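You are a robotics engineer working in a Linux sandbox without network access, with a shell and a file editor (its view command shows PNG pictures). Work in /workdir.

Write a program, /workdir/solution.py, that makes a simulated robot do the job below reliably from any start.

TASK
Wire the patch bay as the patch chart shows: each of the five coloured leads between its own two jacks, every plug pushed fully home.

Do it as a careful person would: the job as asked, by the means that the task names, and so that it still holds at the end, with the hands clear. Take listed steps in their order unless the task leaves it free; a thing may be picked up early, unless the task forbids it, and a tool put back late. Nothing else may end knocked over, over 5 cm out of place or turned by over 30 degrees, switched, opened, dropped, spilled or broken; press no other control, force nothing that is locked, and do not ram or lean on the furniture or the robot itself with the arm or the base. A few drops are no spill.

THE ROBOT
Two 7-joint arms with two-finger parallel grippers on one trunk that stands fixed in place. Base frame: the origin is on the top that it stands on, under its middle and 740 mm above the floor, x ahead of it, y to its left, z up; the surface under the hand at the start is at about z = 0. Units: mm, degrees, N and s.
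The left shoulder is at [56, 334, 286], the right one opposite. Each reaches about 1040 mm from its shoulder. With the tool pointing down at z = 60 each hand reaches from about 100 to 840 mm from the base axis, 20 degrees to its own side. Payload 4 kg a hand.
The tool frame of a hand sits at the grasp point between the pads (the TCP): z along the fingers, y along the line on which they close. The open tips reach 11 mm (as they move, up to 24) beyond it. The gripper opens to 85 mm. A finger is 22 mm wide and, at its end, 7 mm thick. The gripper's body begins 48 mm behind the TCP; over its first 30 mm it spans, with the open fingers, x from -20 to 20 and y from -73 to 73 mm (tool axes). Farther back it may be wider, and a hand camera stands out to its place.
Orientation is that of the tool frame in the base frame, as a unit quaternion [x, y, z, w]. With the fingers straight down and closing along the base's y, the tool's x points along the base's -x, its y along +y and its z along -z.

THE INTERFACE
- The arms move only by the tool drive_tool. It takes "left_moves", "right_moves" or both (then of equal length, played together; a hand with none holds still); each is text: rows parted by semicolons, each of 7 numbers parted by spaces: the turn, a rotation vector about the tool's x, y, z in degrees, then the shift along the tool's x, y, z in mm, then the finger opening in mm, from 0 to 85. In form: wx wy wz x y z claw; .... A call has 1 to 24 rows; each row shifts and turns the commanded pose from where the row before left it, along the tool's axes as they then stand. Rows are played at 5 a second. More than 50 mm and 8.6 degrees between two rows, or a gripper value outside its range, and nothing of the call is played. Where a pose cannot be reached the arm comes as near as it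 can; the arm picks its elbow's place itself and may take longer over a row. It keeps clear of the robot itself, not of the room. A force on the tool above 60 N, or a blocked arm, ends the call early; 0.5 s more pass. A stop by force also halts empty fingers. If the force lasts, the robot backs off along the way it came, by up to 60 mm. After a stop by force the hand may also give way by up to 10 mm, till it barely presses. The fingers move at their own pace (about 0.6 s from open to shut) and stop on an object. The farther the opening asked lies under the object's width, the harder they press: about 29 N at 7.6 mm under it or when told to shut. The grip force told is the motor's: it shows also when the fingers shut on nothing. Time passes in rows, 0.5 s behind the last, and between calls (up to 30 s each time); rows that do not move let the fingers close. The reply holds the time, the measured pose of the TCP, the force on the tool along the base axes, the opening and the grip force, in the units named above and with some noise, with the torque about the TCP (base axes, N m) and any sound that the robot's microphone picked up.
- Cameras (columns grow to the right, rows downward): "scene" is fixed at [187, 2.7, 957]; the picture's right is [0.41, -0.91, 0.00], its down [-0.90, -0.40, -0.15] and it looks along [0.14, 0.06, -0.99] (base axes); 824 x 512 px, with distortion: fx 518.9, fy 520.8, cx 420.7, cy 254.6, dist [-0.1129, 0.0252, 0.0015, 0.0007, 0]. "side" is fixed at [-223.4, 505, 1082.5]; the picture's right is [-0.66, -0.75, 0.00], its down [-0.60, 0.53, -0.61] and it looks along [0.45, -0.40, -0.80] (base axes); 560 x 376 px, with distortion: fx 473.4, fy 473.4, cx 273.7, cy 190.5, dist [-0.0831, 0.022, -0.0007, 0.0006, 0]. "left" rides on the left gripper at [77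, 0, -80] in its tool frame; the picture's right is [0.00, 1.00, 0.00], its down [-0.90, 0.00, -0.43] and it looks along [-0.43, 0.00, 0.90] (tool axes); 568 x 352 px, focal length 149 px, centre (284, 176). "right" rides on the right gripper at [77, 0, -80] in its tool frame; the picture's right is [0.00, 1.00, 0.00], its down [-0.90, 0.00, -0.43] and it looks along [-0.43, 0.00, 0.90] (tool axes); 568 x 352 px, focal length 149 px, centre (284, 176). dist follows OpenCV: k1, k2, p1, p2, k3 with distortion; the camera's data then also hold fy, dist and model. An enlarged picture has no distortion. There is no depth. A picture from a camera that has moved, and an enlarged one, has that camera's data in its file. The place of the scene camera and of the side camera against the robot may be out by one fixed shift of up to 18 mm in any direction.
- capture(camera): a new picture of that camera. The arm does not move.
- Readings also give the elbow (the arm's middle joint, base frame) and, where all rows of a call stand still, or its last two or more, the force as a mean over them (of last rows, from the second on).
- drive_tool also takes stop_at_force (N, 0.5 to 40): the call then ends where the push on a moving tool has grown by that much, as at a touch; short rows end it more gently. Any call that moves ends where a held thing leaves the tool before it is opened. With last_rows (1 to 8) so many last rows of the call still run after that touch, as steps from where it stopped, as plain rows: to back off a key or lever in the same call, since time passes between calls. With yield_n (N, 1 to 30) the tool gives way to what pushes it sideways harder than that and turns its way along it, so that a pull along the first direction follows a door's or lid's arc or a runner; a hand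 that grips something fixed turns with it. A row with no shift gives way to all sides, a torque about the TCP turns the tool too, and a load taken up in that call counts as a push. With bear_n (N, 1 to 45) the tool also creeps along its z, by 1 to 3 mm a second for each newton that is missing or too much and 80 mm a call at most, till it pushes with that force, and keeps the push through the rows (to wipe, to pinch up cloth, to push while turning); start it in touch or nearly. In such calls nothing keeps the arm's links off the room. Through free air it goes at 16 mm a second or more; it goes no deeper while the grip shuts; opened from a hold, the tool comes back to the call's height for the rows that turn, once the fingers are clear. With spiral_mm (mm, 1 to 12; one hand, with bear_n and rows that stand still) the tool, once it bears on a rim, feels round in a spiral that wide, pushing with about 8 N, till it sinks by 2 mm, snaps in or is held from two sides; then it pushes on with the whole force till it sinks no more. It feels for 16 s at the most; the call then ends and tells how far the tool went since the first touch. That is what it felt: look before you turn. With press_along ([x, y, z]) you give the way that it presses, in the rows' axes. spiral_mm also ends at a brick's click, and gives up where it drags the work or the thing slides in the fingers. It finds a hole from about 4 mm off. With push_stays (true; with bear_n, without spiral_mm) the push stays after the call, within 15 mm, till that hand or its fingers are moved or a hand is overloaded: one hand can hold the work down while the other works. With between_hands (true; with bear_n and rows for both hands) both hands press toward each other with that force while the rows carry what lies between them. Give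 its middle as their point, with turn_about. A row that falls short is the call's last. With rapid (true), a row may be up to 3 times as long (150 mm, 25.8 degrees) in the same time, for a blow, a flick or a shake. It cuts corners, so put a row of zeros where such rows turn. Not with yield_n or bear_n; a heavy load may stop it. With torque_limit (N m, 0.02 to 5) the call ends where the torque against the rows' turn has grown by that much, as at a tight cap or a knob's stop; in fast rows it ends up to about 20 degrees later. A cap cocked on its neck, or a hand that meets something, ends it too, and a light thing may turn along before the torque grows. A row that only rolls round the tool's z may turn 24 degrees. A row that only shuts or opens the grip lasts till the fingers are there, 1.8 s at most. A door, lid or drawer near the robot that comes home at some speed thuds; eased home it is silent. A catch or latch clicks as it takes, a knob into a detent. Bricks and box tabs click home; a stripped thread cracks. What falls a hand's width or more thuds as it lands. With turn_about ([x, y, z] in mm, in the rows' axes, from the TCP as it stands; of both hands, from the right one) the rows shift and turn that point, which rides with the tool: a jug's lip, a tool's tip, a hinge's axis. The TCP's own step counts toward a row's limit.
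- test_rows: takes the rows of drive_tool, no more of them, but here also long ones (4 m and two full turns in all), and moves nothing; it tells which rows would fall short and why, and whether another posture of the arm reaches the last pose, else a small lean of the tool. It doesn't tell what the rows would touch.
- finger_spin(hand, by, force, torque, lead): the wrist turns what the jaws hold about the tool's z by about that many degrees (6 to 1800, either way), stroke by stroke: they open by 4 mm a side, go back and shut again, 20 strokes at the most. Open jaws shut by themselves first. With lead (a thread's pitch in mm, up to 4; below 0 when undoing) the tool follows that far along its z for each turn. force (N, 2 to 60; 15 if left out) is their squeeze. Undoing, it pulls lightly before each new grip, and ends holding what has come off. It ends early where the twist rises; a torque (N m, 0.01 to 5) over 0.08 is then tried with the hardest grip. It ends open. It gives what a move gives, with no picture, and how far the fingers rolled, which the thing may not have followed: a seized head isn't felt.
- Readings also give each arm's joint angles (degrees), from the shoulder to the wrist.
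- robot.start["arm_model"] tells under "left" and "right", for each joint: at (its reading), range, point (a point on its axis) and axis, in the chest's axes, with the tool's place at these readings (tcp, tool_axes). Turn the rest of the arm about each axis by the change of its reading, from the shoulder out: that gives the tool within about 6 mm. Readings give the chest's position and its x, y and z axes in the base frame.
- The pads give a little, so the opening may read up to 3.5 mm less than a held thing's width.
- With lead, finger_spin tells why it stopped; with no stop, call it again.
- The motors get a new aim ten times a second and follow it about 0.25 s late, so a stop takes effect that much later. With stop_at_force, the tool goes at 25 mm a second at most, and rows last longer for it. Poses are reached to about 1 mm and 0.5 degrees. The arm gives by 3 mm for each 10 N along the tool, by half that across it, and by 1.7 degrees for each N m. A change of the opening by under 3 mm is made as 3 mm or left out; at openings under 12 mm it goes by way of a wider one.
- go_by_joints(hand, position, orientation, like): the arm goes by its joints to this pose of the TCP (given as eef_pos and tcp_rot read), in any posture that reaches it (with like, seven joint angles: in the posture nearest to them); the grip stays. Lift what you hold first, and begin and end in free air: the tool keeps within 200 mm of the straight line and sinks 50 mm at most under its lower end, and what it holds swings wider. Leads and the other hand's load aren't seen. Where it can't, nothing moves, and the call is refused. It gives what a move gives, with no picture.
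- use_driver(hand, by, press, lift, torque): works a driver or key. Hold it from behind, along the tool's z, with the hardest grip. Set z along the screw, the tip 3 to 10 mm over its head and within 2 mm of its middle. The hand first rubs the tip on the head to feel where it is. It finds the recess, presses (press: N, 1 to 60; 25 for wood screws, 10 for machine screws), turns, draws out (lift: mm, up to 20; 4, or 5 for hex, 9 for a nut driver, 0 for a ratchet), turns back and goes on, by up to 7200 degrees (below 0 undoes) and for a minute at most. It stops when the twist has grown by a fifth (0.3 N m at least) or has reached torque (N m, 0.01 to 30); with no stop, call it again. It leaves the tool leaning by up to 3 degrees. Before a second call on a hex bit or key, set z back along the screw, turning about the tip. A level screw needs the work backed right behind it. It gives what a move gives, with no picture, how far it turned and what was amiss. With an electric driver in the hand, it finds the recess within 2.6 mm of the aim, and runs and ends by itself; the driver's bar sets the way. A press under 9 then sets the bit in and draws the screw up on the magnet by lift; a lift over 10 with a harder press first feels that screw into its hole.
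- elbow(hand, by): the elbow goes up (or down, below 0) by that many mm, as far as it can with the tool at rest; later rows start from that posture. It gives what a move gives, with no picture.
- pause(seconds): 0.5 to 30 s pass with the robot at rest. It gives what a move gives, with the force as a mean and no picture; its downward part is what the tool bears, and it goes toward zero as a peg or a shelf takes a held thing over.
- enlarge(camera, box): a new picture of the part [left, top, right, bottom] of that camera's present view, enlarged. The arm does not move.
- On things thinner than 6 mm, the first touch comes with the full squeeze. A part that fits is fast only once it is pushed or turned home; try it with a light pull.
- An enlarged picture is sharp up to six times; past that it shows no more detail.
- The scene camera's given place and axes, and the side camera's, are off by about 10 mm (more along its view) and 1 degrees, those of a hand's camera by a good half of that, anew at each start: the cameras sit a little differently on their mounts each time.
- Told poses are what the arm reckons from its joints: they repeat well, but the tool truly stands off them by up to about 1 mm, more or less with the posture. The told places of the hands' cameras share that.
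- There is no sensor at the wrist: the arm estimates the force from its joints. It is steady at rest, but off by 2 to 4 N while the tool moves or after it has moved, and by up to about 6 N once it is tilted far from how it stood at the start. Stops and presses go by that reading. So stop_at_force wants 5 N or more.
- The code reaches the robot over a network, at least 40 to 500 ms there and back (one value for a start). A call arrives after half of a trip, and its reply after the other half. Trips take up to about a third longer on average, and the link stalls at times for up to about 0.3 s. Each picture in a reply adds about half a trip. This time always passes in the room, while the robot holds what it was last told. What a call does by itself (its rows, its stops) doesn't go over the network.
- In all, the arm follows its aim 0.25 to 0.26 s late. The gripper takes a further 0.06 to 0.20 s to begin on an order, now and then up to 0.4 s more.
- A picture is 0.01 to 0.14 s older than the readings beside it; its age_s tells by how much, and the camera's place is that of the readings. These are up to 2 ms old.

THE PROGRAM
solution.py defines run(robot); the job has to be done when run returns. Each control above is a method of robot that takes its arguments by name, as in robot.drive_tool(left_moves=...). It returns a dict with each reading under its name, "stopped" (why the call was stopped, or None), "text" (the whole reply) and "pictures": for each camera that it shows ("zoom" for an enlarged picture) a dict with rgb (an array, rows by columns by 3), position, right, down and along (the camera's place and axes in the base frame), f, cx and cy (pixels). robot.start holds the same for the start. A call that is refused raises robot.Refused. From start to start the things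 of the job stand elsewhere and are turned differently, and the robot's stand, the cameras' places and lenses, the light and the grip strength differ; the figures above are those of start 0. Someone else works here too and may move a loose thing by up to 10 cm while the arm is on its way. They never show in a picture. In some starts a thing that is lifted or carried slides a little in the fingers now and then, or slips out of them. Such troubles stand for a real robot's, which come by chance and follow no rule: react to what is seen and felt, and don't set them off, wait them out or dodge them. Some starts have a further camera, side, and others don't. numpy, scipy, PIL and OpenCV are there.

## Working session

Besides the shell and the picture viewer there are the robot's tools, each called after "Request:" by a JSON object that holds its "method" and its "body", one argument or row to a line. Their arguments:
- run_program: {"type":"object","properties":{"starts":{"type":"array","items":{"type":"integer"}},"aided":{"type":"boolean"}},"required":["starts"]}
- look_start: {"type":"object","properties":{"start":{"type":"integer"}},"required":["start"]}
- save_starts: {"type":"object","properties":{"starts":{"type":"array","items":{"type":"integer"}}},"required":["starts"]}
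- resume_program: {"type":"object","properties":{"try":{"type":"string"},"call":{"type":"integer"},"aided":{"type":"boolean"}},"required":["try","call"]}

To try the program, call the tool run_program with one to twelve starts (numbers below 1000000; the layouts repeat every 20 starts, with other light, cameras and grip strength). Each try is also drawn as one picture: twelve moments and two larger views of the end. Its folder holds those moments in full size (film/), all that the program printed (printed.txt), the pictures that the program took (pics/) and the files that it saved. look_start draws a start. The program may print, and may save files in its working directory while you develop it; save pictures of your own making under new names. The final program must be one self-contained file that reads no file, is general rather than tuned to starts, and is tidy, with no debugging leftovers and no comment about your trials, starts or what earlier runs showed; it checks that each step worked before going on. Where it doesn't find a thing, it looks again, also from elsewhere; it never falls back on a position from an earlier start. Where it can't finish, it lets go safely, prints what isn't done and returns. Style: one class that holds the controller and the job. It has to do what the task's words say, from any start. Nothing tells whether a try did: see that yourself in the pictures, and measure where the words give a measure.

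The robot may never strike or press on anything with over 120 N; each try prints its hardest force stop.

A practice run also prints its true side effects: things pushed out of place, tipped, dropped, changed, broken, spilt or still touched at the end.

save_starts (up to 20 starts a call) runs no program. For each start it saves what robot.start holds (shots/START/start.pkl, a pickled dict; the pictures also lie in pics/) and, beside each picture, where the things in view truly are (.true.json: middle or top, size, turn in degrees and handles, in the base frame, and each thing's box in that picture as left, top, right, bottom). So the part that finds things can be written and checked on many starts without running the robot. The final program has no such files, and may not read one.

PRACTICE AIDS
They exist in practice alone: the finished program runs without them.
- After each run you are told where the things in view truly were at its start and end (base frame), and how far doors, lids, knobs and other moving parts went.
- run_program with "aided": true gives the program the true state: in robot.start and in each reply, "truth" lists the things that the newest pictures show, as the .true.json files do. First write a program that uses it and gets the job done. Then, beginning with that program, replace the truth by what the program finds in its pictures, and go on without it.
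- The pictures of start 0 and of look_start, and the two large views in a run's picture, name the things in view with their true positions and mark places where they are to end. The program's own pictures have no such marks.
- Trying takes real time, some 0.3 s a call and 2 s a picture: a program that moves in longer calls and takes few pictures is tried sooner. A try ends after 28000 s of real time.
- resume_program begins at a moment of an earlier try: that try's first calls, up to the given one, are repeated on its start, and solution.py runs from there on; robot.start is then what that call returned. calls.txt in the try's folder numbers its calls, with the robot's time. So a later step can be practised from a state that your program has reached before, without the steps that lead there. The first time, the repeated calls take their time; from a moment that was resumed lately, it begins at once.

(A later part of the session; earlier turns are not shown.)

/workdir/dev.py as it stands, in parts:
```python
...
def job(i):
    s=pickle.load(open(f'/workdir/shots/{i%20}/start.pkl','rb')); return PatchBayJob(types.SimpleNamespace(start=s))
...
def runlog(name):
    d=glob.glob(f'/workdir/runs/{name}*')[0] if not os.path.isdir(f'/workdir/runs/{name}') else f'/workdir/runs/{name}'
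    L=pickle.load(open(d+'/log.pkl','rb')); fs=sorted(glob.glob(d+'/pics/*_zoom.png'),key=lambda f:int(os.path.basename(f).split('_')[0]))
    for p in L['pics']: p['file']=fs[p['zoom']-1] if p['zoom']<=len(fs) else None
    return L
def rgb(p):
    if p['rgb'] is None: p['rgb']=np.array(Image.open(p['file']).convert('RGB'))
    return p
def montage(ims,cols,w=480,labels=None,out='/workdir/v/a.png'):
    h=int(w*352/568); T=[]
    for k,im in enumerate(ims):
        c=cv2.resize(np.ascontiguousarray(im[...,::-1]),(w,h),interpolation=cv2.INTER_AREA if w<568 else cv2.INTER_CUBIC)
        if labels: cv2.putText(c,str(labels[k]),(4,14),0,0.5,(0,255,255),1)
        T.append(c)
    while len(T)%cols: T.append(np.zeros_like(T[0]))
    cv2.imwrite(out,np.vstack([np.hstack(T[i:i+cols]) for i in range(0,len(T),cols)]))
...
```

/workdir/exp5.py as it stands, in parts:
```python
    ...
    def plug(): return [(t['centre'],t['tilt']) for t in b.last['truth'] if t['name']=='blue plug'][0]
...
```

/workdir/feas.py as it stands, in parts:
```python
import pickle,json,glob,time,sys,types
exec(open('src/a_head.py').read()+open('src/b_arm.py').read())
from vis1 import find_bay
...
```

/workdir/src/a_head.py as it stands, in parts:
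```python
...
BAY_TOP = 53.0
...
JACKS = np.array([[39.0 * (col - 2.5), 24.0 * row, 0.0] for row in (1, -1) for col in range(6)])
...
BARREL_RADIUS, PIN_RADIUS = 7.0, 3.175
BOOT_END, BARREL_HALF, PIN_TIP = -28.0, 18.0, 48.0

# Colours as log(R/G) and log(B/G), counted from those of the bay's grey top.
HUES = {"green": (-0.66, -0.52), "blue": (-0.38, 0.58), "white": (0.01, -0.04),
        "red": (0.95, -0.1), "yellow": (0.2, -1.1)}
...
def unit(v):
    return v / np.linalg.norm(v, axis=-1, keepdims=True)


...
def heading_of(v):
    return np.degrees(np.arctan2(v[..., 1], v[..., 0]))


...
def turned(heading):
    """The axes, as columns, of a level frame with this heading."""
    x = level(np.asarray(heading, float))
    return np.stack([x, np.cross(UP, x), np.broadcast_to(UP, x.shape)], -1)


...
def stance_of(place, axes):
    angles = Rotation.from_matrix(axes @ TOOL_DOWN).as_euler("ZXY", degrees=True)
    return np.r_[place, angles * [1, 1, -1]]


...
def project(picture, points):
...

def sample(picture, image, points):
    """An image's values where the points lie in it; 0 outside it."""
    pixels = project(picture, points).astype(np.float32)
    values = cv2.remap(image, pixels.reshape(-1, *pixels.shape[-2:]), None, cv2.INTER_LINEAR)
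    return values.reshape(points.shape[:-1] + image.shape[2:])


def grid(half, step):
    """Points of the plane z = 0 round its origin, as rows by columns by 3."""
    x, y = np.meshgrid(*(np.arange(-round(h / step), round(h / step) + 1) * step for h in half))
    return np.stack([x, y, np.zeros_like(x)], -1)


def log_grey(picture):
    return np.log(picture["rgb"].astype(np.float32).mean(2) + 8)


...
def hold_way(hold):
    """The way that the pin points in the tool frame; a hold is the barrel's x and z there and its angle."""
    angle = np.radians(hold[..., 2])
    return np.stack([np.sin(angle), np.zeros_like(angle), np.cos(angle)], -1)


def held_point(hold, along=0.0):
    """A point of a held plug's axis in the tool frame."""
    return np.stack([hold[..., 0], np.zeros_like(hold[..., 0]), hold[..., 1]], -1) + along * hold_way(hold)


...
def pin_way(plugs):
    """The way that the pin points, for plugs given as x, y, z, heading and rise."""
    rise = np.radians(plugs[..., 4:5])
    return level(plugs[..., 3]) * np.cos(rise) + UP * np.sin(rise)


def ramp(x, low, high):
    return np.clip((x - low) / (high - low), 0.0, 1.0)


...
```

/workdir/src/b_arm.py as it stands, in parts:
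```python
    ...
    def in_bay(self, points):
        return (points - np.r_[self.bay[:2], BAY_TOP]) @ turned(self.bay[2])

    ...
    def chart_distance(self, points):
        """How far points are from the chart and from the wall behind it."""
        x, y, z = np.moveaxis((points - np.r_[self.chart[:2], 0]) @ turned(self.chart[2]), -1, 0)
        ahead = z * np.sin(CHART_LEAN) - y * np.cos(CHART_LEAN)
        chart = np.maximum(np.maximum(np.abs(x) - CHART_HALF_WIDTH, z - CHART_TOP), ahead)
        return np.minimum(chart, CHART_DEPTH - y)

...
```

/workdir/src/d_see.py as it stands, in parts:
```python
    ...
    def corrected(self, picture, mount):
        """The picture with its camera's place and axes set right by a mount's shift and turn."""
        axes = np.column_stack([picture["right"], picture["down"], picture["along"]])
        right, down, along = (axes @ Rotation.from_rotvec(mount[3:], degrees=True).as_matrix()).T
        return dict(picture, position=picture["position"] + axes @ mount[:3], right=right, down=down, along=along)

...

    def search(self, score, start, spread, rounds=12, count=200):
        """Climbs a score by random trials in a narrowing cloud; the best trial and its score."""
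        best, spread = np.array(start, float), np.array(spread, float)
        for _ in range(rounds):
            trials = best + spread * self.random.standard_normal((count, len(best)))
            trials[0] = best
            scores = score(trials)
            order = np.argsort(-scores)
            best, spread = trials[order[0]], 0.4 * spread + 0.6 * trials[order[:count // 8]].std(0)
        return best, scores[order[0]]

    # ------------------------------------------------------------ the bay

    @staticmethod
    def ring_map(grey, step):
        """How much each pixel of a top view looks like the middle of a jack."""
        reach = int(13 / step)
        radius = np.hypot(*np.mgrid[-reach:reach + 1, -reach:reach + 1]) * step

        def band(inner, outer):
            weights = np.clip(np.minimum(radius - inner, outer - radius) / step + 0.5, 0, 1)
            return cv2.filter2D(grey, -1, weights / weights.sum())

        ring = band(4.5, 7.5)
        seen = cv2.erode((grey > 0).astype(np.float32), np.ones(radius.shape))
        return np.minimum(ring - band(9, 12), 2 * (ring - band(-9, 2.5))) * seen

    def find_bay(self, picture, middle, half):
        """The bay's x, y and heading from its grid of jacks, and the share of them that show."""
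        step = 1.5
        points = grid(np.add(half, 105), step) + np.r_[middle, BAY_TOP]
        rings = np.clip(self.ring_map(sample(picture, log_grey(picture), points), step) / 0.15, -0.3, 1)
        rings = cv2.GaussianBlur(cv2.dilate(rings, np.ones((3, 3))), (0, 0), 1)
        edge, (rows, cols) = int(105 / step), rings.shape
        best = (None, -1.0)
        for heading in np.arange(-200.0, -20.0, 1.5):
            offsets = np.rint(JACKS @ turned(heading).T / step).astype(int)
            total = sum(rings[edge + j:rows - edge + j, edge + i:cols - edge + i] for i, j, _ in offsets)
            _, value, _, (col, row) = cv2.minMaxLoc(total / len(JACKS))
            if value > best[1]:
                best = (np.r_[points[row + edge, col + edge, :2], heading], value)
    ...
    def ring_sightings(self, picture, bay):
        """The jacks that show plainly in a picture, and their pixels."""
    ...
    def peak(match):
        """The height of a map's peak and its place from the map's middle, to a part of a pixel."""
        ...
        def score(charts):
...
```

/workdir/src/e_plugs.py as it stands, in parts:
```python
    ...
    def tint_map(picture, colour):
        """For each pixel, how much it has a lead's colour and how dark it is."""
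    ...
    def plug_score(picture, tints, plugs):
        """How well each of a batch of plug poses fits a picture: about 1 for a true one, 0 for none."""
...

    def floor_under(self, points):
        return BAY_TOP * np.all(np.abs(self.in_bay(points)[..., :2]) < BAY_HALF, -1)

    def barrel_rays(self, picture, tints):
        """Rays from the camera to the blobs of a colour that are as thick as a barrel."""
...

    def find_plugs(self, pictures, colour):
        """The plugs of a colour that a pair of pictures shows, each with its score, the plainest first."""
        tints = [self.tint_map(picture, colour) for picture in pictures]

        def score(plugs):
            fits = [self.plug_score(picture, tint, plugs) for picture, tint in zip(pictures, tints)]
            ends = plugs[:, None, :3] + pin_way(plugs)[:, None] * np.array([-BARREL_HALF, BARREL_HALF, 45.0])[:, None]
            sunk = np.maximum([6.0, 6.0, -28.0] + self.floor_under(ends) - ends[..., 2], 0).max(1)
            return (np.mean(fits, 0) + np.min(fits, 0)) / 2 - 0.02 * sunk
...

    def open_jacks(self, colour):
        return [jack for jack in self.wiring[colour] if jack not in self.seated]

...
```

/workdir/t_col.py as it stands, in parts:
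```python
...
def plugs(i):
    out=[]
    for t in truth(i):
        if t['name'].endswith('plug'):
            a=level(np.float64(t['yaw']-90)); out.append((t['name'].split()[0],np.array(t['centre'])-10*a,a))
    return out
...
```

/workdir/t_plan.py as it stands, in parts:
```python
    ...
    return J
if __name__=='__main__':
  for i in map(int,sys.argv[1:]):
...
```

View /workdir/v/a.png

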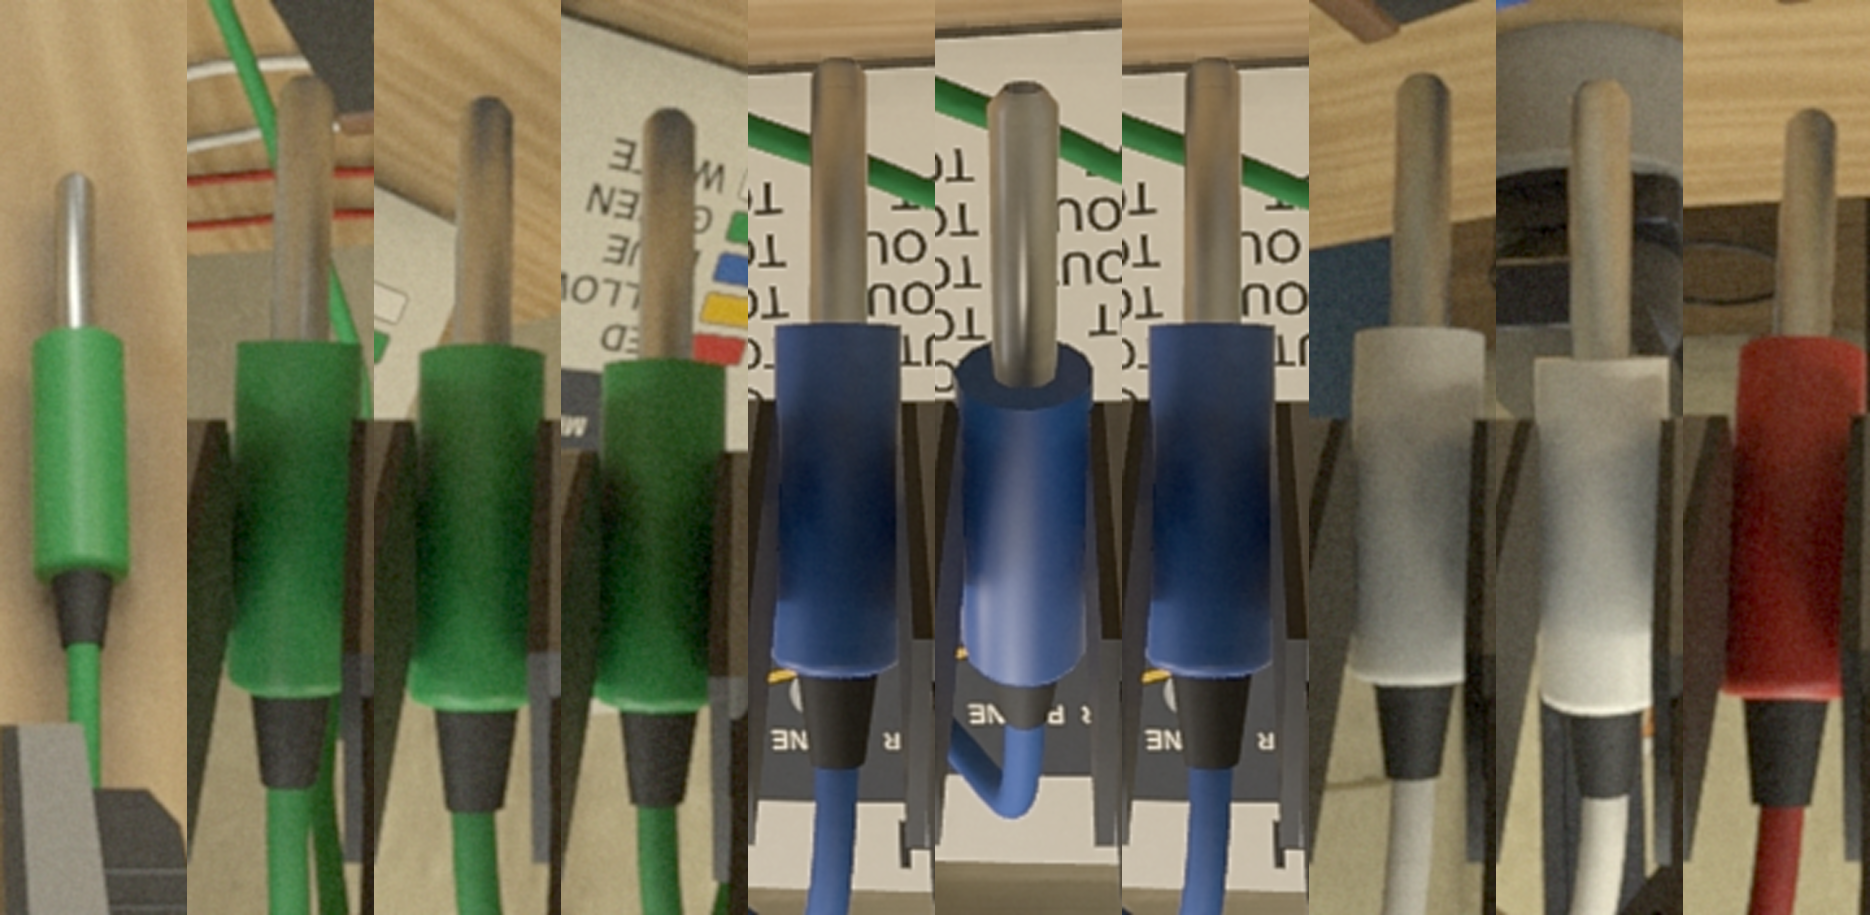

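```bash
cd /workdir && python - <<'E'
s=open('src/d_see.py').read()
a=s.index('    def search(self'); b=s.index('    # ------------------------------------------------------------ the bay')
s=s[:a]+'''    def search(self, score, start, spread, rounds=12, count=200):
        """Climbs a score by random trials in a narrowing cloud; the best trial and its score."""
        best, cloud = np.array(start, float), np.diag(np.square(spread, dtype=float))
        for _ in range(rounds):
            trials = self.random.multivariate_normal(best, cloud, count)
            trials[0] = best
            scores = score(trials)
            order = np.argsort(-scores)
            steps = trials[order[:count // 8]] - best
            best, cloud = trials[order[0]], 0.25 * cloud + 0.6 * steps.T @ steps / len(steps)
        return best, scores[order[0]]

'''+s[b:]
open('src/d_see.py','w').write(s)
s=open('src/a_head.py').read()
s=s.replace('''def sample(picture, image, points):''','''def sample(picture, image, points, how=cv2.INTER_LINEAR):''').replace("None, cv2.INTER_LINEAR)","None, how)")
s=s.replace('''# Colours as''','''
def plug_outline():
    """Points of a plug's outline: along its axis, across, off toward its rim, and the weight of each.

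    Rows of the first kind lie on its sides, the others on the far half or the near half of a rim.
    """
    sides = [(t, s * r, 0.0, w) for s in (-1, 1) for t, r, w in (
        *((t, BARREL_RADIUS, 1.0) for t in np.linspace(-16, 16, 9)),
        *((t, PIN_RADIUS, 0.8) for t in np.linspace(21, 45, 7)), (-26, 3.3, 0.5), (-23.5, 3.7, 0.5), (-21, 4.1, 0.5))]
    outer = [(t, s * u, np.sqrt(r * r - u * u), w) for s in (-1, 1) for t, r, u, w in (
        (18, 7, 4.3, 1), (18, 7, 5.6, 1), (-18, 6.6, 5.4, 1), (48, 1.9, 0.4, 1.5), (48, 1.9, 1.3, 1.5))]
    near = [(t, s * u, np.sqrt(r * r - u * u), w) for s in (-1, 1) for t, r, u, w in (
        (18, 7, 0.8, 1), (18, 7, 2.3, 1), (-18, 6.6, 1, 1), (-18, 6.6, 3, 1), (-28, 3, 0.5, 1), (-28, 3, 1.5, 1))]
    return np.array(sides + outer + near), np.repeat([0, 1, 2], [len(sides), len(outer), len(near)])


OUTLINE, OUTLINE_KIND = plug_outline()

# Colours as''')
open('src/a_head.py','w').write(s)
s=open('src/e_plugs.py').read()
s=s.replace('''    def floor_under(''','''    @staticmethod
    def edge_map(picture, blur):
        """For each pixel, the products of the colour gradients: xx, xy and yy."""
        image = cv2.GaussianBlur(np.sqrt(picture["rgb"].astype(np.float32) + 8), (0, 0), blur)
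        gx, gy = (cv2.Scharr(image, -1, *order) * (blur / 32) for order in ((1, 0), (0, 1)))
        return np.dstack([(gx * gx).sum(2), (gx * gy).sum(2), (gy * gy).sum(2)])

    @staticmethod
    def edge_score(picture, edges, plugs):
        """How strong the edges are along the outline of each of a batch of plug poses."""
        middle, axis = plugs[:, None, :3], pin_way(plugs)[:, None]
        t, aside, off, weights = OUTLINE.T
        centres = middle + t[:, None] * axis
        sight = unit(centres - picture["position"])
        across = unit(np.cross(axis, sight) + 1e-9)
        away = np.cross(across, axis)
        side = np.where(OUTLINE_KIND == 1, -np.sign(t * np.sum(axis * sight, -1)), -1.0)
        points = centres + aside[:, None] * across + (side * off)[..., None] * away
        tangents = np.where(OUTLINE_KIND[:, None] == 0, axis, unit(
            off[:, None] * across - (side * aside)[..., None] * away))
        x, y = np.moveaxis(unit(project(picture, points + tangents) - project(picture, points) + 1e-9), -1, 0)
        xx, xy, yy = np.moveaxis(sample(picture, edges, points, cv2.INTER_CUBIC), -1, 0)
        normal = np.sqrt(np.maximum(y * y * xx - 2 * x * y * xy + x * x * yy, 0))
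        along = np.sqrt(np.maximum(x * x * xx + 2 * x * y * xy + y * y * yy, 0))
        return np.log1p(np.maximum(normal - 0.7 * along, 0) / 0.25) @ weights / weights.sum()

    def floor_under(''')
open('src/e_plugs.py','w').write(s)
E
cat > t_hold.py <<'E'
from dev import *
J=job(3)
def plugs_of(holds,place,axes):
    way=hold_way(holds)@axes.T
    return np.column_stack([place+held_point(holds)@axes.T+holds[:,3:4]*axes[:,1],heading_of(way),np.degrees(np.arcsin(way[:,2]))])
def draw(p,plug,im=None):
    im=p['rgb'].copy() if im is None else im
    a=pin_way(plug); s=unit(np.cross(a,plug[:3]-p['position']))
    for t,r in ((-28,3),(-18,7),(18,7),(48,2)):
        w=np.cross(a,s); ph=np.linspace(0,2*np.pi,30)[:,None]
        cv2.polylines(im,[np.int32(project(p,plug[:3]+t*a+r*(np.cos(ph)*s+np.sin(ph)*w))*16)],False,(255,0,255),1,cv2.LINE_AA,4)
    return im
if __name__=='__main__':
  for name in sys.argv[1:]:
    L=runlog(name); E=[]
    for p in L['pics']:
        if not p['tag']: continue
        rgb(p); place,axes=p['tool']; hold=np.r_[p['tag'][2],0]
        T=[t for t in p['truth'] if t['name']==p['tag'][1]+' plug' and np.linalg.norm(t['centre']-place)<60]
        if not T: continue
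        t=T[0]; t0=time.time()
        tints=J.tint_map(p,p['tag'][1]); edges=[J.edge_map(p,b) for b in (2.5,1.1)]
        def sc(h,k,w): 
            pl=plugs_of(h,place,axes); return J.edge_score(p,edges[k],pl)+w*J.plug_score(p,tints,pl)
        R=[J.search(lambda h:sc(h,0,1.),hold+[0,0,d,0],[2,2,5,.5],6,120) for d in (-15,0,15,35)]
        R=[J.search(lambda h:sc(h,1,0.2),r[0],[1,1,3,.3],12,160) for r in R]
        h,f=max(R,key=lambda r:r[1])
        c=(t['centre']-place)@axes
        print(p['call'],p['hand'][0],t['name'][0],'tilt',t['tilt'],'est %.1f'%(h[2]+stance_of(place,axes)[5]),'dcentre',held_point(h,10)+[0,h[3],0]-c,'y %.1f'%h[3],np.array([r[0][2] for r in R]),np.array([r[1] for r in R]),round(time.time()-t0,1))
E
python t_hold.py 010_start3
```

```text
46 l g tilt 13 est 13.0 dcentre [-1.93 -0.06  0.06] y 0.9 [58.71 58.67 58.68 58.68] [1.49 1.49 1.49 1.49] 0.4
58 l g tilt 15 est 14.6 dcentre [-2.05  0.2   0.33] y 0.5 [59.56 59.49 59.59 59.64] [1.66 1.66 1.66 1.66] 0.4
76 l g tilt 16 est 16.3 dcentre [-1.19  0.92  0.19] y 0.4 [61.35 61.26 61.24 61.34] [1.61 1.61 1.61 1.61] 0.4
116 l g tilt 11 est 10.6 dcentre [-1.79  0.53  0.8 ] y 0.8 [55.9  55.9  55.92 55.88] [1.53 1.53 1.53 1.53] 0.4
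128 l g tilt 11 est 10.8 dcentre [-1.62  0.57 -0.03] y 0.6 [56.08 56.   55.99 56.01] [1.61 1.61 1.61 1.61] 0.4
146 l g tilt 11 est 11.0 dcentre [-1.58  0.2   0.53] y 0.8 [55.94 55.93 55.87 55.8 ] [1.62 1.62 1.62 1.62] 0.4
188 l g tilt 6 est 5.8 dcentre [-1.5   0.91  0.36] y 1.1 [50.88 51.   50.82 50.72] [1.72 1.72 1.72 1.72] 0.4
202 l g tilt 6 est 5.5 dcentre [-1.75  0.73  0.86] y 0.7 [50.53 50.44 50.47 50.43] [1.66 1.66 1.66 1.66] 0.4
222 l g tilt 9 est 9.3 dcentre [-1.89  0.87  1.1 ] y 0.7 [54.18 54.23 54.29 54.24] [1.61 1.61 1.61 1.61] 0.4
264 l g tilt 15 est -13.5 dcentre [-2.16  1.12  1.57] y 1.4 [41.49 71.63 41.44 61.25] [1.64 1.2  1.64 1.18] 0.4
276 l g tilt 15 est -14.0 dcentre [-2.11  0.52  1.49] y 0.9 [40.25 41.   70.95 40.95] [1.67 1.69 1.29 1.69] 0.4
294 l g tilt 15 est -15.4 dcentre [-2.88  1.42  3.14] y 1.0 [39.59 39.48 73.23 73.3 ] [1.64 1.64 1.23 1.23] 0.3
336 l g tilt 1 est -0.1 dcentre [-1.77  1.28  1.22] y 1.3 [55.   55.04 55.04 55.06] [1.76 1.76 1.76 1.76] 0.4
372 r b tilt 14 est 13.6 dcentre [ 0.41 -0.98 -0.21] y -1.1 [51.68 58.68 58.66 58.64] [1.67 1.88 1.88 1.88] 0.4
384 r b tilt 20 est 18.5 dcentre [ 1.39 -0.41  0.12] y -0.6 [63.52 63.56 63.63 63.64] [1.89 1.89 1.89 1.89] 0.4
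404 r b tilt 45 est 44.3 dcentre [-0.06 -1.23  1.19] y -1.1 [67.12 71.6  82.51 90.56] [1.44 1.45 1.69 1.8 ] 0.6
468 l w tilt 11 est 9.9 dcentre [ 0.06  0.32 -0.85] y 0.4 [54.69 54.76 54.78 54.7 ] [1.88 1.88 1.88 1.88] 0.5
480 l w tilt 11 est 9.7 dcentre [-1.    0.78 -1.  ] y 0.7 [54.85 54.88 54.84 54.86] [1.77 1.77 1.77 1.77] 0.5
498 l w tilt 11 est 9.8 dcentre [-0.45  0.43 -0.2 ] y 0.6 [54.77 54.73 54.83 54.7 ] [1.8 1.8 1.8 1.8] 0.5
545 l w tilt 13 est 13.4 dcentre [-0.12  0.75 -1.55] y 0.6 [45.98 46.27 58.7  58.68] [1.3  1.3  1.65 1.65] 0.5
557 l w tilt 16 est 19.4 dcentre [ 0.99  0.88 -3.52] y 0.9 [49.46 49.34 64.61 64.78] [1.39 1.39 1.62 1.62] 0.4
575 l w tilt 19 est 20.0 dcentre [ 0.41  1.47 -1.77] y 0.8 [51.33 64.5  64.34 64.81] [1.36 1.57 1.57 1.57] 0.4
616 l w tilt 3 est 4.1 dcentre [ 0.25  1.43 -1.49] y 0.8 [59.11 59.14 59.12 59.14] [1.68 1.68 1.68 1.68] 0.5
666 l w tilt 4 est 8.5 dcentre [ 1.61  0.55 -3.79] y -0.0 [63.71 58.09 63.93 58.07] [1.59 1.57 1.59 1.57] 0.4
678 l w tilt 2 est 1.9 dcentre [-0.93  1.15 -1.43] y 0.9 [56.99 56.97 60.29 57.01] [1.69 1.69 1.64 1.69] 0.5
699 l r tilt 1 est 1.8 dcentre [-0.69  1.26 -0.38] y 1.5 [45.27 45.33 46.42 45.35] [1.65 1.66 1.66 1.66] 0.4
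707 l r tilt 2 est -0.9 dcentre [-0.84  1.07 -0.37] y 0.9 [43.82 43.81 43.83 43.86] [1.6 1.6 1.6 1.6] 0.5
```

```bash
cd /workdir && python - <<'E'
s=open('src/e_plugs.py').read()
a=s.index('    def find_plugs(self'); b=s.index('    def open_jacks')
s=s[:a]+'''    def plug_scorer(self, pictures, colour):
        """A function that scores plug poses in these pictures: by colour, or by blurred or sharp edges too."""
        tints = [self.tint_map(picture, colour) for picture in pictures]
        for picture in pictures:
            if "edges" not in picture:
                picture["edges"] = [self.edge_map(picture, blur) for blur in (2.2, 1.0)]

        def score(plugs, sharpness=None):
            fits = [self.plug_score(picture, tint, plugs) for picture, tint in zip(pictures, tints)]
            fit = (np.mean(fits, 0) + np.min(fits, 0)) / 2
            if sharpness is None:
                return fit
            edges = [self.edge_score(picture, picture["edges"][sharpness], plugs) for picture in pictures]
            return np.mean(edges, 0) + (1.0, 0.4)[sharpness] * fit

        return score, tints

    def find_plugs(self, pictures, colour):
        """The plugs of a colour that a pair of pictures shows, each with its score, the plainest first."""
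        fit_of, tints = self.plug_scorer(pictures, colour)

        def score(plugs, sharpness=None):
            ends = plugs[:, None, :3] + pin_way(plugs)[:, None] * np.array([-BARREL_HALF, BARREL_HALF, 45.0])[:, None]
            sunk = np.maximum([4.0, 4.0, 0.0] + self.floor_under(ends) * [1, 1, 0] - ends[..., 2], 0).max(1)
            return fit_of(plugs, sharpness) - 0.02 * sunk

        def polish(start):
            rough, _ = self.search(lambda plugs: score(plugs, 0), start, [1.5, 1.5, 2.5, 4, 9], rounds=6, count=100)
            return self.search(lambda plugs: score(plugs, 1), rough, [0.5, 0.5, 1, 1, 3], rounds=9, count=100)

        heights, headings, rises = (x.ravel() for x in np.meshgrid(
            np.r_[7.0, 14:130:8], np.arange(0, 360, 20.0), [0, -30, 30, -60, -85]))
        found = []
        for picture, tint in zip(pictures, tints):
            origin = picture["position"]
            for ray in self.barrel_rays(picture, tint):
                if any(np.linalg.norm(np.cross(plug[:3] - origin, ray)) < 12 for plug, _, _ in found):
                    continue
                trials = np.column_stack([origin + np.outer((heights - origin[2]) / ray[2], ray), headings, rises])
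                scores = score(trials) - 0.001 * np.abs(rises)
                if scores.max() < 0.3:
                    continue
                plug, fit = self.search(score, trials[np.argmax(scores)], [3, 3, 3, 8, 10], rounds=6, count=100)
                if fit < 0.5 or self.chart_distance(plug[:3]) < 5:
                    continue
                turns = (0, 180) if plug[2] > 18 else (180 * np.argmax(score(plug + np.outer([0, 180], [0, 0, 0, 1, 0]))),)
                tilts = (0, -25, -50, -75) if plug[2] > 18 else (0,)
                plug, edges = max((polish(np.r_[plug[:3], plug[3] + turn, tilt]) for turn in turns for tilt in tilts),
                                  key=lambda pair: pair[1])
                if all(np.linalg.norm(plug[:3] - other[:3]) > 11 for other, _, _ in found):
                    found.append((plug, fit_of(plug[None])[0], edges))
        return sorted(found, key=lambda each: -each[1])

'''+s[b:]
open('src/e_plugs.py','w').write(s)
E
cat > t_pair.py <<'E'
from dev import *
def pairs(L):
    P=L['pics']
    for a,b in zip(P,P[1:]):
        d=b['tool'][0]-a['tool'][0]
        if b['call']-a['call']==2 and a['hand']==b['hand'] and 40<np.linalg.norm(d)<100 and np.abs(a['tool'][1]-b['tool'][1]).max()<.03 and a['cast'] is not None: yield a,b
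def ctx(name,L):
    J=job(int(name.split('start')[1])); st=pickle.loads(list(L['states'].values())[0]); J.chart=st['chart']; J.wiring=st['wiring']; return J
if __name__=='__main__':
    name=sys.argv[1]; L=runlog(name); J=ctx(name,L); lo,hi=int(sys.argv[2]),int(sys.argv[3])
    for a,b in pairs(L):
        if not lo<=b['call']<=hi: continue
        J.bay=b['bay']; pics=[rgb(a),rgb(b)]; t0=time.time(); out=[]
        for k in (sys.argv[4:] or HUES):
            T=[t for t in b['truth'] if t['name']==k+' plug']
            for p,f,e in J.find_plugs(pics,k):
                c=p[:3]+10*pin_way(p); t=min(T,key=lambda t:np.linalg.norm(t['centre']-c),default=None)
                if t and np.linalg.norm(t['centre']-c)<15: out.append(f"{k[0]} {f:.2f} {e:.2f} d{np.round(c-t['centre'],1).tolist()} rise {p[4]:.0f}/{t.get('tilt',0)-90}")
                else: out.append(f"{k[0].upper()}?? {f:.2f} {e:.2f} {J.in_bay(p[:3]).round().tolist()}")
        print(b['call'],b['hand'][0],'z%.0f'%b['position'][2],'%.1fs'%(time.time()-t0),' | '.join(out))
E
python t_pair.py 010_start3 0 380
```

```text
16 r z365 6.4s g 0.94 1.81 d[0.9, 1.7, -2.9] rise 2/0 | g 0.91 1.87 d[1.2, 1.1, -2.0] rise 2/0 | b 0.94 1.92 d[-0.6, -1.4, -3.0] rise -0/0 | b 0.90 1.92 d[-1.1, -1.8, -3.0] rise -0/0 | W?? 0.59 1.64 [105.0, -25.0, 19.0] | W?? 0.51 1.24 [104.0, -33.0, 11.0] | y 1.01 1.95 d[-0.7, -0.5, -1.1] rise 4/0 | y 1.01 1.92 d[-0.6, -1.3, -1.8] rise 2/0
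22 r z365 2.5s w 0.98 2.26 d[0.5, -1.0, -2.5] rise -4/0 | w 0.96 2.21 d[0.8, -0.6, -1.5] rise -0/0 | r 1.08 1.82 d[1.2, 0.1, -2.7] rise 1/0 | r 1.06 1.85 d[1.3, -0.1, -1.9] rise 2/0
40 l z198 3.2s g 1.07 1.60 d[0.5, 0.9, -0.1] rise 1/0 | g 1.07 1.70 d[1.4, 0.7, 0.1] rise -0/0 | W?? 0.50 0.34 [143.0, 243.0, -34.0]
105 l z360 9.1s g 1.10 1.71 d[3.3, 0.5, -1.3] rise -4/-4 | G?? 0.68 1.36 [68.0, 119.0, -48.0] | w 0.82 2.03 d[1.1, 1.1, -2.0] rise -7/0 | W?? 0.40 1.48 [-18.0, 22.0, 22.0] | W?? 0.37 1.26 [14.0, -31.0, 36.0] | W?? 0.29 1.34 [21.0, 32.0, 61.0] | W?? 0.27 1.38 [-18.0, -22.0, 18.0]
110 l z248 2.0s g 1.10 1.64 d[1.2, 0.3, -2.4] rise -3/-4 | g 1.09 1.66 d[0.3, -0.7, -2.1] rise 1/0
177 l z359 7.4s g 1.00 1.81 d[3.6, 0.5, -3.1] rise -2/-6 | g 1.00 1.81 d[2.4, 0.2, -1.2] rise 4/0 | w 0.79 1.97 d[1.2, 0.4, -1.9] rise -7/0 | W?? 0.50 1.52 [-195.0, 10.0, -14.0] | W?? 0.28 1.35 [-17.0, 28.0, 25.0]
182 l z197 1.0s g 1.07 1.66 d[1.1, 0.7, -0.6] rise 0/0 | g 1.06 1.56 d[1.7, 0.6, 0.1] rise -6/-6
253 l z359 2.8s g 1.08 1.62 d[3.1, -1.8, -2.6] rise -7/-8 | g 1.03 1.61 d[2.8, -0.3, -2.2] rise -6/0 | w 1.02 2.14 d[0.8, 0.4, -2.7] rise -2/0 | w 0.81 2.01 d[0.5, 0.6, -2.3] rise -5/0 | W?? 0.33 1.61 [-14.0, 26.0, 26.0] | y 0.90 1.35 d[1.5, -0.9, -0.7] rise -0/0
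258 l z214 1.2s g 1.18 1.74 d[1.2, 0.6, -0.1] rise -1/0 | g 1.12 1.60 d[1.2, 0.3, 0.2] rise -7/-8
325 l z360 5.1s g 1.02 1.65 d[0.8, 1.4, -2.9] rise 0/-2 | g 0.98 1.71 d[0.8, 0.3, -0.9] rise 4/0 | G?? 0.48 0.75 [29.0, 170.0, -44.0] | b 0.86 1.68 d[0.2, -3.1, -2.1] rise 1/0 | b 0.85 1.65 d[-0.3, -3.6, -2.5] rise 1/0 | w 0.49 1.01 d[-0.8, 0.3, 0.4] rise 6/0 | W?? 0.44 1.58 [91.0, -20.0, 18.0] | W?? 0.40 1.19 [91.0, -34.0, 27.0] | W?? 0.29 1.44 [18.0, 26.0, 22.0] | y 0.98 1.74 d[0.2, -0.3, -0.4] rise -0/0 | y 0.96 1.72 d[0.6, -1.1, -0.1] rise 1/0
330 l z208 1.0s g 1.11 1.67 d[0.7, 0.8, -0.4] rise -1/0
348 l z360 9.5s g 0.74 1.24 d[0.6, -0.1, 0.5] rise -34/-34 | g 0.55 1.33 d[1.8, -0.5, 4.8] rise -93/-90 | G?? 0.40 1.02 [-46.0, 83.0, 54.0] | G?? 0.25 0.93 [-50.0, 76.0, 9.0] | W?? 0.63 1.74 [-215.0, -1.0, -45.0] | W?? 0.56 1.59 [-176.0, -2.0, -46.0] | W?? 0.52 1.04 [-95.0, 34.0, 11.0] | r 1.04 1.67 d[0.4, 0.3, -2.7] rise 0/0 | r 1.04 1.60 d[0.0, 0.3, -2.9] rise 0/0
353 l z360 7.4s g 0.83 1.41 d[1.2, 0.8, -1.7] rise -34/-34 | g 0.55 1.56 d[2.3, -0.5, 4.9] rise -87/-90 | G?? 0.41 0.94 [-67.0, 65.0, 16.0] | w 1.05 2.18 d[0.8, -0.2, -1.3] rise -1/0 | w 0.78 2.03 d[0.3, 0.4, -1.5] rise -3/0 | W?? 0.51 1.23 [91.0, -42.0, 20.0] | r 1.03 1.78 d[1.1, -0.3, -0.5] rise 5/0 | r 1.02 1.63 d[0.8, 0.0, -1.4] rise 3/0 | y 0.93 1.41 d[1.6, 0.2, 3.5] rise 3/0 | Y?? 0.69 1.41 [180.0, -4.0, -44.0]
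358 l z182 2.7s g 1.01 1.71 d[1.7, 0.6, 0.9] rise -34/-34 | G?? 0.32 0.99 [-5.0, 58.0, 33.0]
366 r z196 1.0s b 1.06 1.92 d[0.8, -0.4, -0.7] rise -0/0 | b 1.03 1.94 d[0.7, -1.1, -0.0] rise -0/0
```

```bash
cd /workdir && sed -n 32,52p runs/010_start0/calls.txt | tr '\n' ';'; python - <<'E'
from dev import *
L=runlog('010_start0'); J=job(0); J.bay=np.array([301.9,33.8,-91.1])
P=[p for p in L['pics'] if p['hand']=='left']
for p in P:
    rgb(p); bay,share=J.find_bay(p,J.bay[:2],(130,130)); print(p['call'],bay,share,len(J.ring_sightings(p,bay)[0]))
montage([p['rgb'] for p in P],4,400,[p['call'] for p in P])
E
```

```text
32 69.4 s enlarge;33 81.7 s drive_tool;34 86.6 s drive_tool;35 86.7 s enlarge;36 92.5 s go_by_joints;37 93.5 s drive_tool;38 93.6 s enlarge;39 99.9 s drive_tool;40 101.7 s drive_tool;41 101.8 s enlarge;42 105.7 s drive_tool;43 105.8 s enlarge;44 109.6 s drive_tool;45 109.7 s enlarge;46 116.4 s drive_tool;47 119.8 s drive_tool;48 119.9 s enlarge;49 124.4 s drive_tool;50 124.5 s enlarge;51 128.7 s drive_tool;52 131.4 s drive_tool;35 [303.4  35.3 -92. ] 0.7952318787574768 12
38 [289.9  32.3 -92. ] 0.7969832420349121 6
41 [298.9  36.8 -90.5] 0.805569589138031 12
43 [286.9  36.8 -92. ] 0.8801780343055725 7
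45 [285.4  33.8 -92. ] 0.7990348935127258 3
48 [312.4  30.8 -92. ] 0.8308286666870117 3
50 [301.9  36.8 -90.5] 0.8072096705436707 12
54 [402.4 -57.7 -87.5] 0.13801074028015137 0
56 [414.4  23.3 -45.5] 0.2080112248659134 0
```

View /workdir/v/a.png

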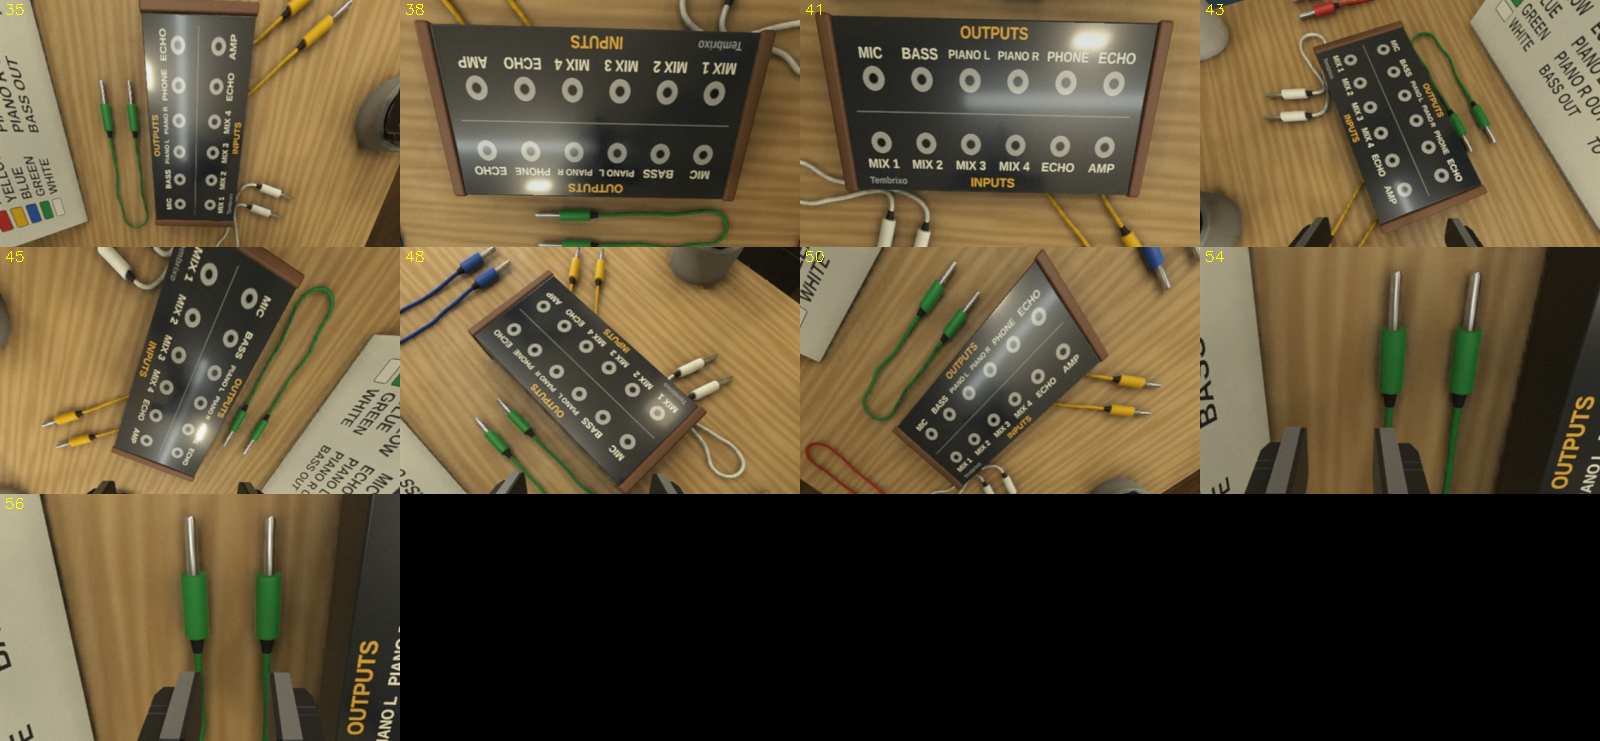

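```bash
cd /workdir && python - <<'E'
from dev import *
L=runlog('010_start0'); J=job(0); J.bay=np.array([301.9,33.8,-91.1])
for p in [p for p in L['pics'] if p['call'] in (35,38,45,48)]:
    rgb(p); bay,share=J.find_bay(p,J.bay[:2],(130,130)); step=.33; qs=[]; ims=[]
    for jack in JACKS:
        points = np.r_[bay[:2], BAY_TOP] + (jack + grid((21, 21), step)) @ turned(bay[2]).T
        grey = sample(p, log_grey(p), points); ims.append(grey)
        radius = np.hypot(*np.mgrid[-33:34, -33:34]) * step
        ring = ramp(radius, 2.7, 4.3) * ramp(radius, 8.8, 7.2)
        match = cv2.matchTemplate(grey, ring.astype(np.float32), cv2.TM_CCOEFF_NORMED)
        qs.append((J.peak(match)[0]*(grey.min()>0)))
    print(p['call'],np.array(qs))
print(ramp(np.array([0,3,4,5,7,8,9.]),8.8,7.2))
cv2.imwrite('v/a.png',np.uint8(np.clip(np.exp(np.hstack(ims)),0,255)))
E
```

```text
35 [0.92 0.94 0.83 0.82 0.9  0.87 0.92 0.93 0.93 0.94 0.95 0.96]
38 [0.97 0.97 0.95 0.74 0.91 0.85 0.   0.   0.   0.   0.   0.  ]
45 [0.   0.96 0.87 0.93 0.   0.   0.   0.   0.   0.   0.   0.  ]
48 [0.37 0.   0.   0.   0.   0.   0.   0.   0.   0.96 0.96 0.95]
[1.  1.  1.  1.  1.  0.5 0. ]
```

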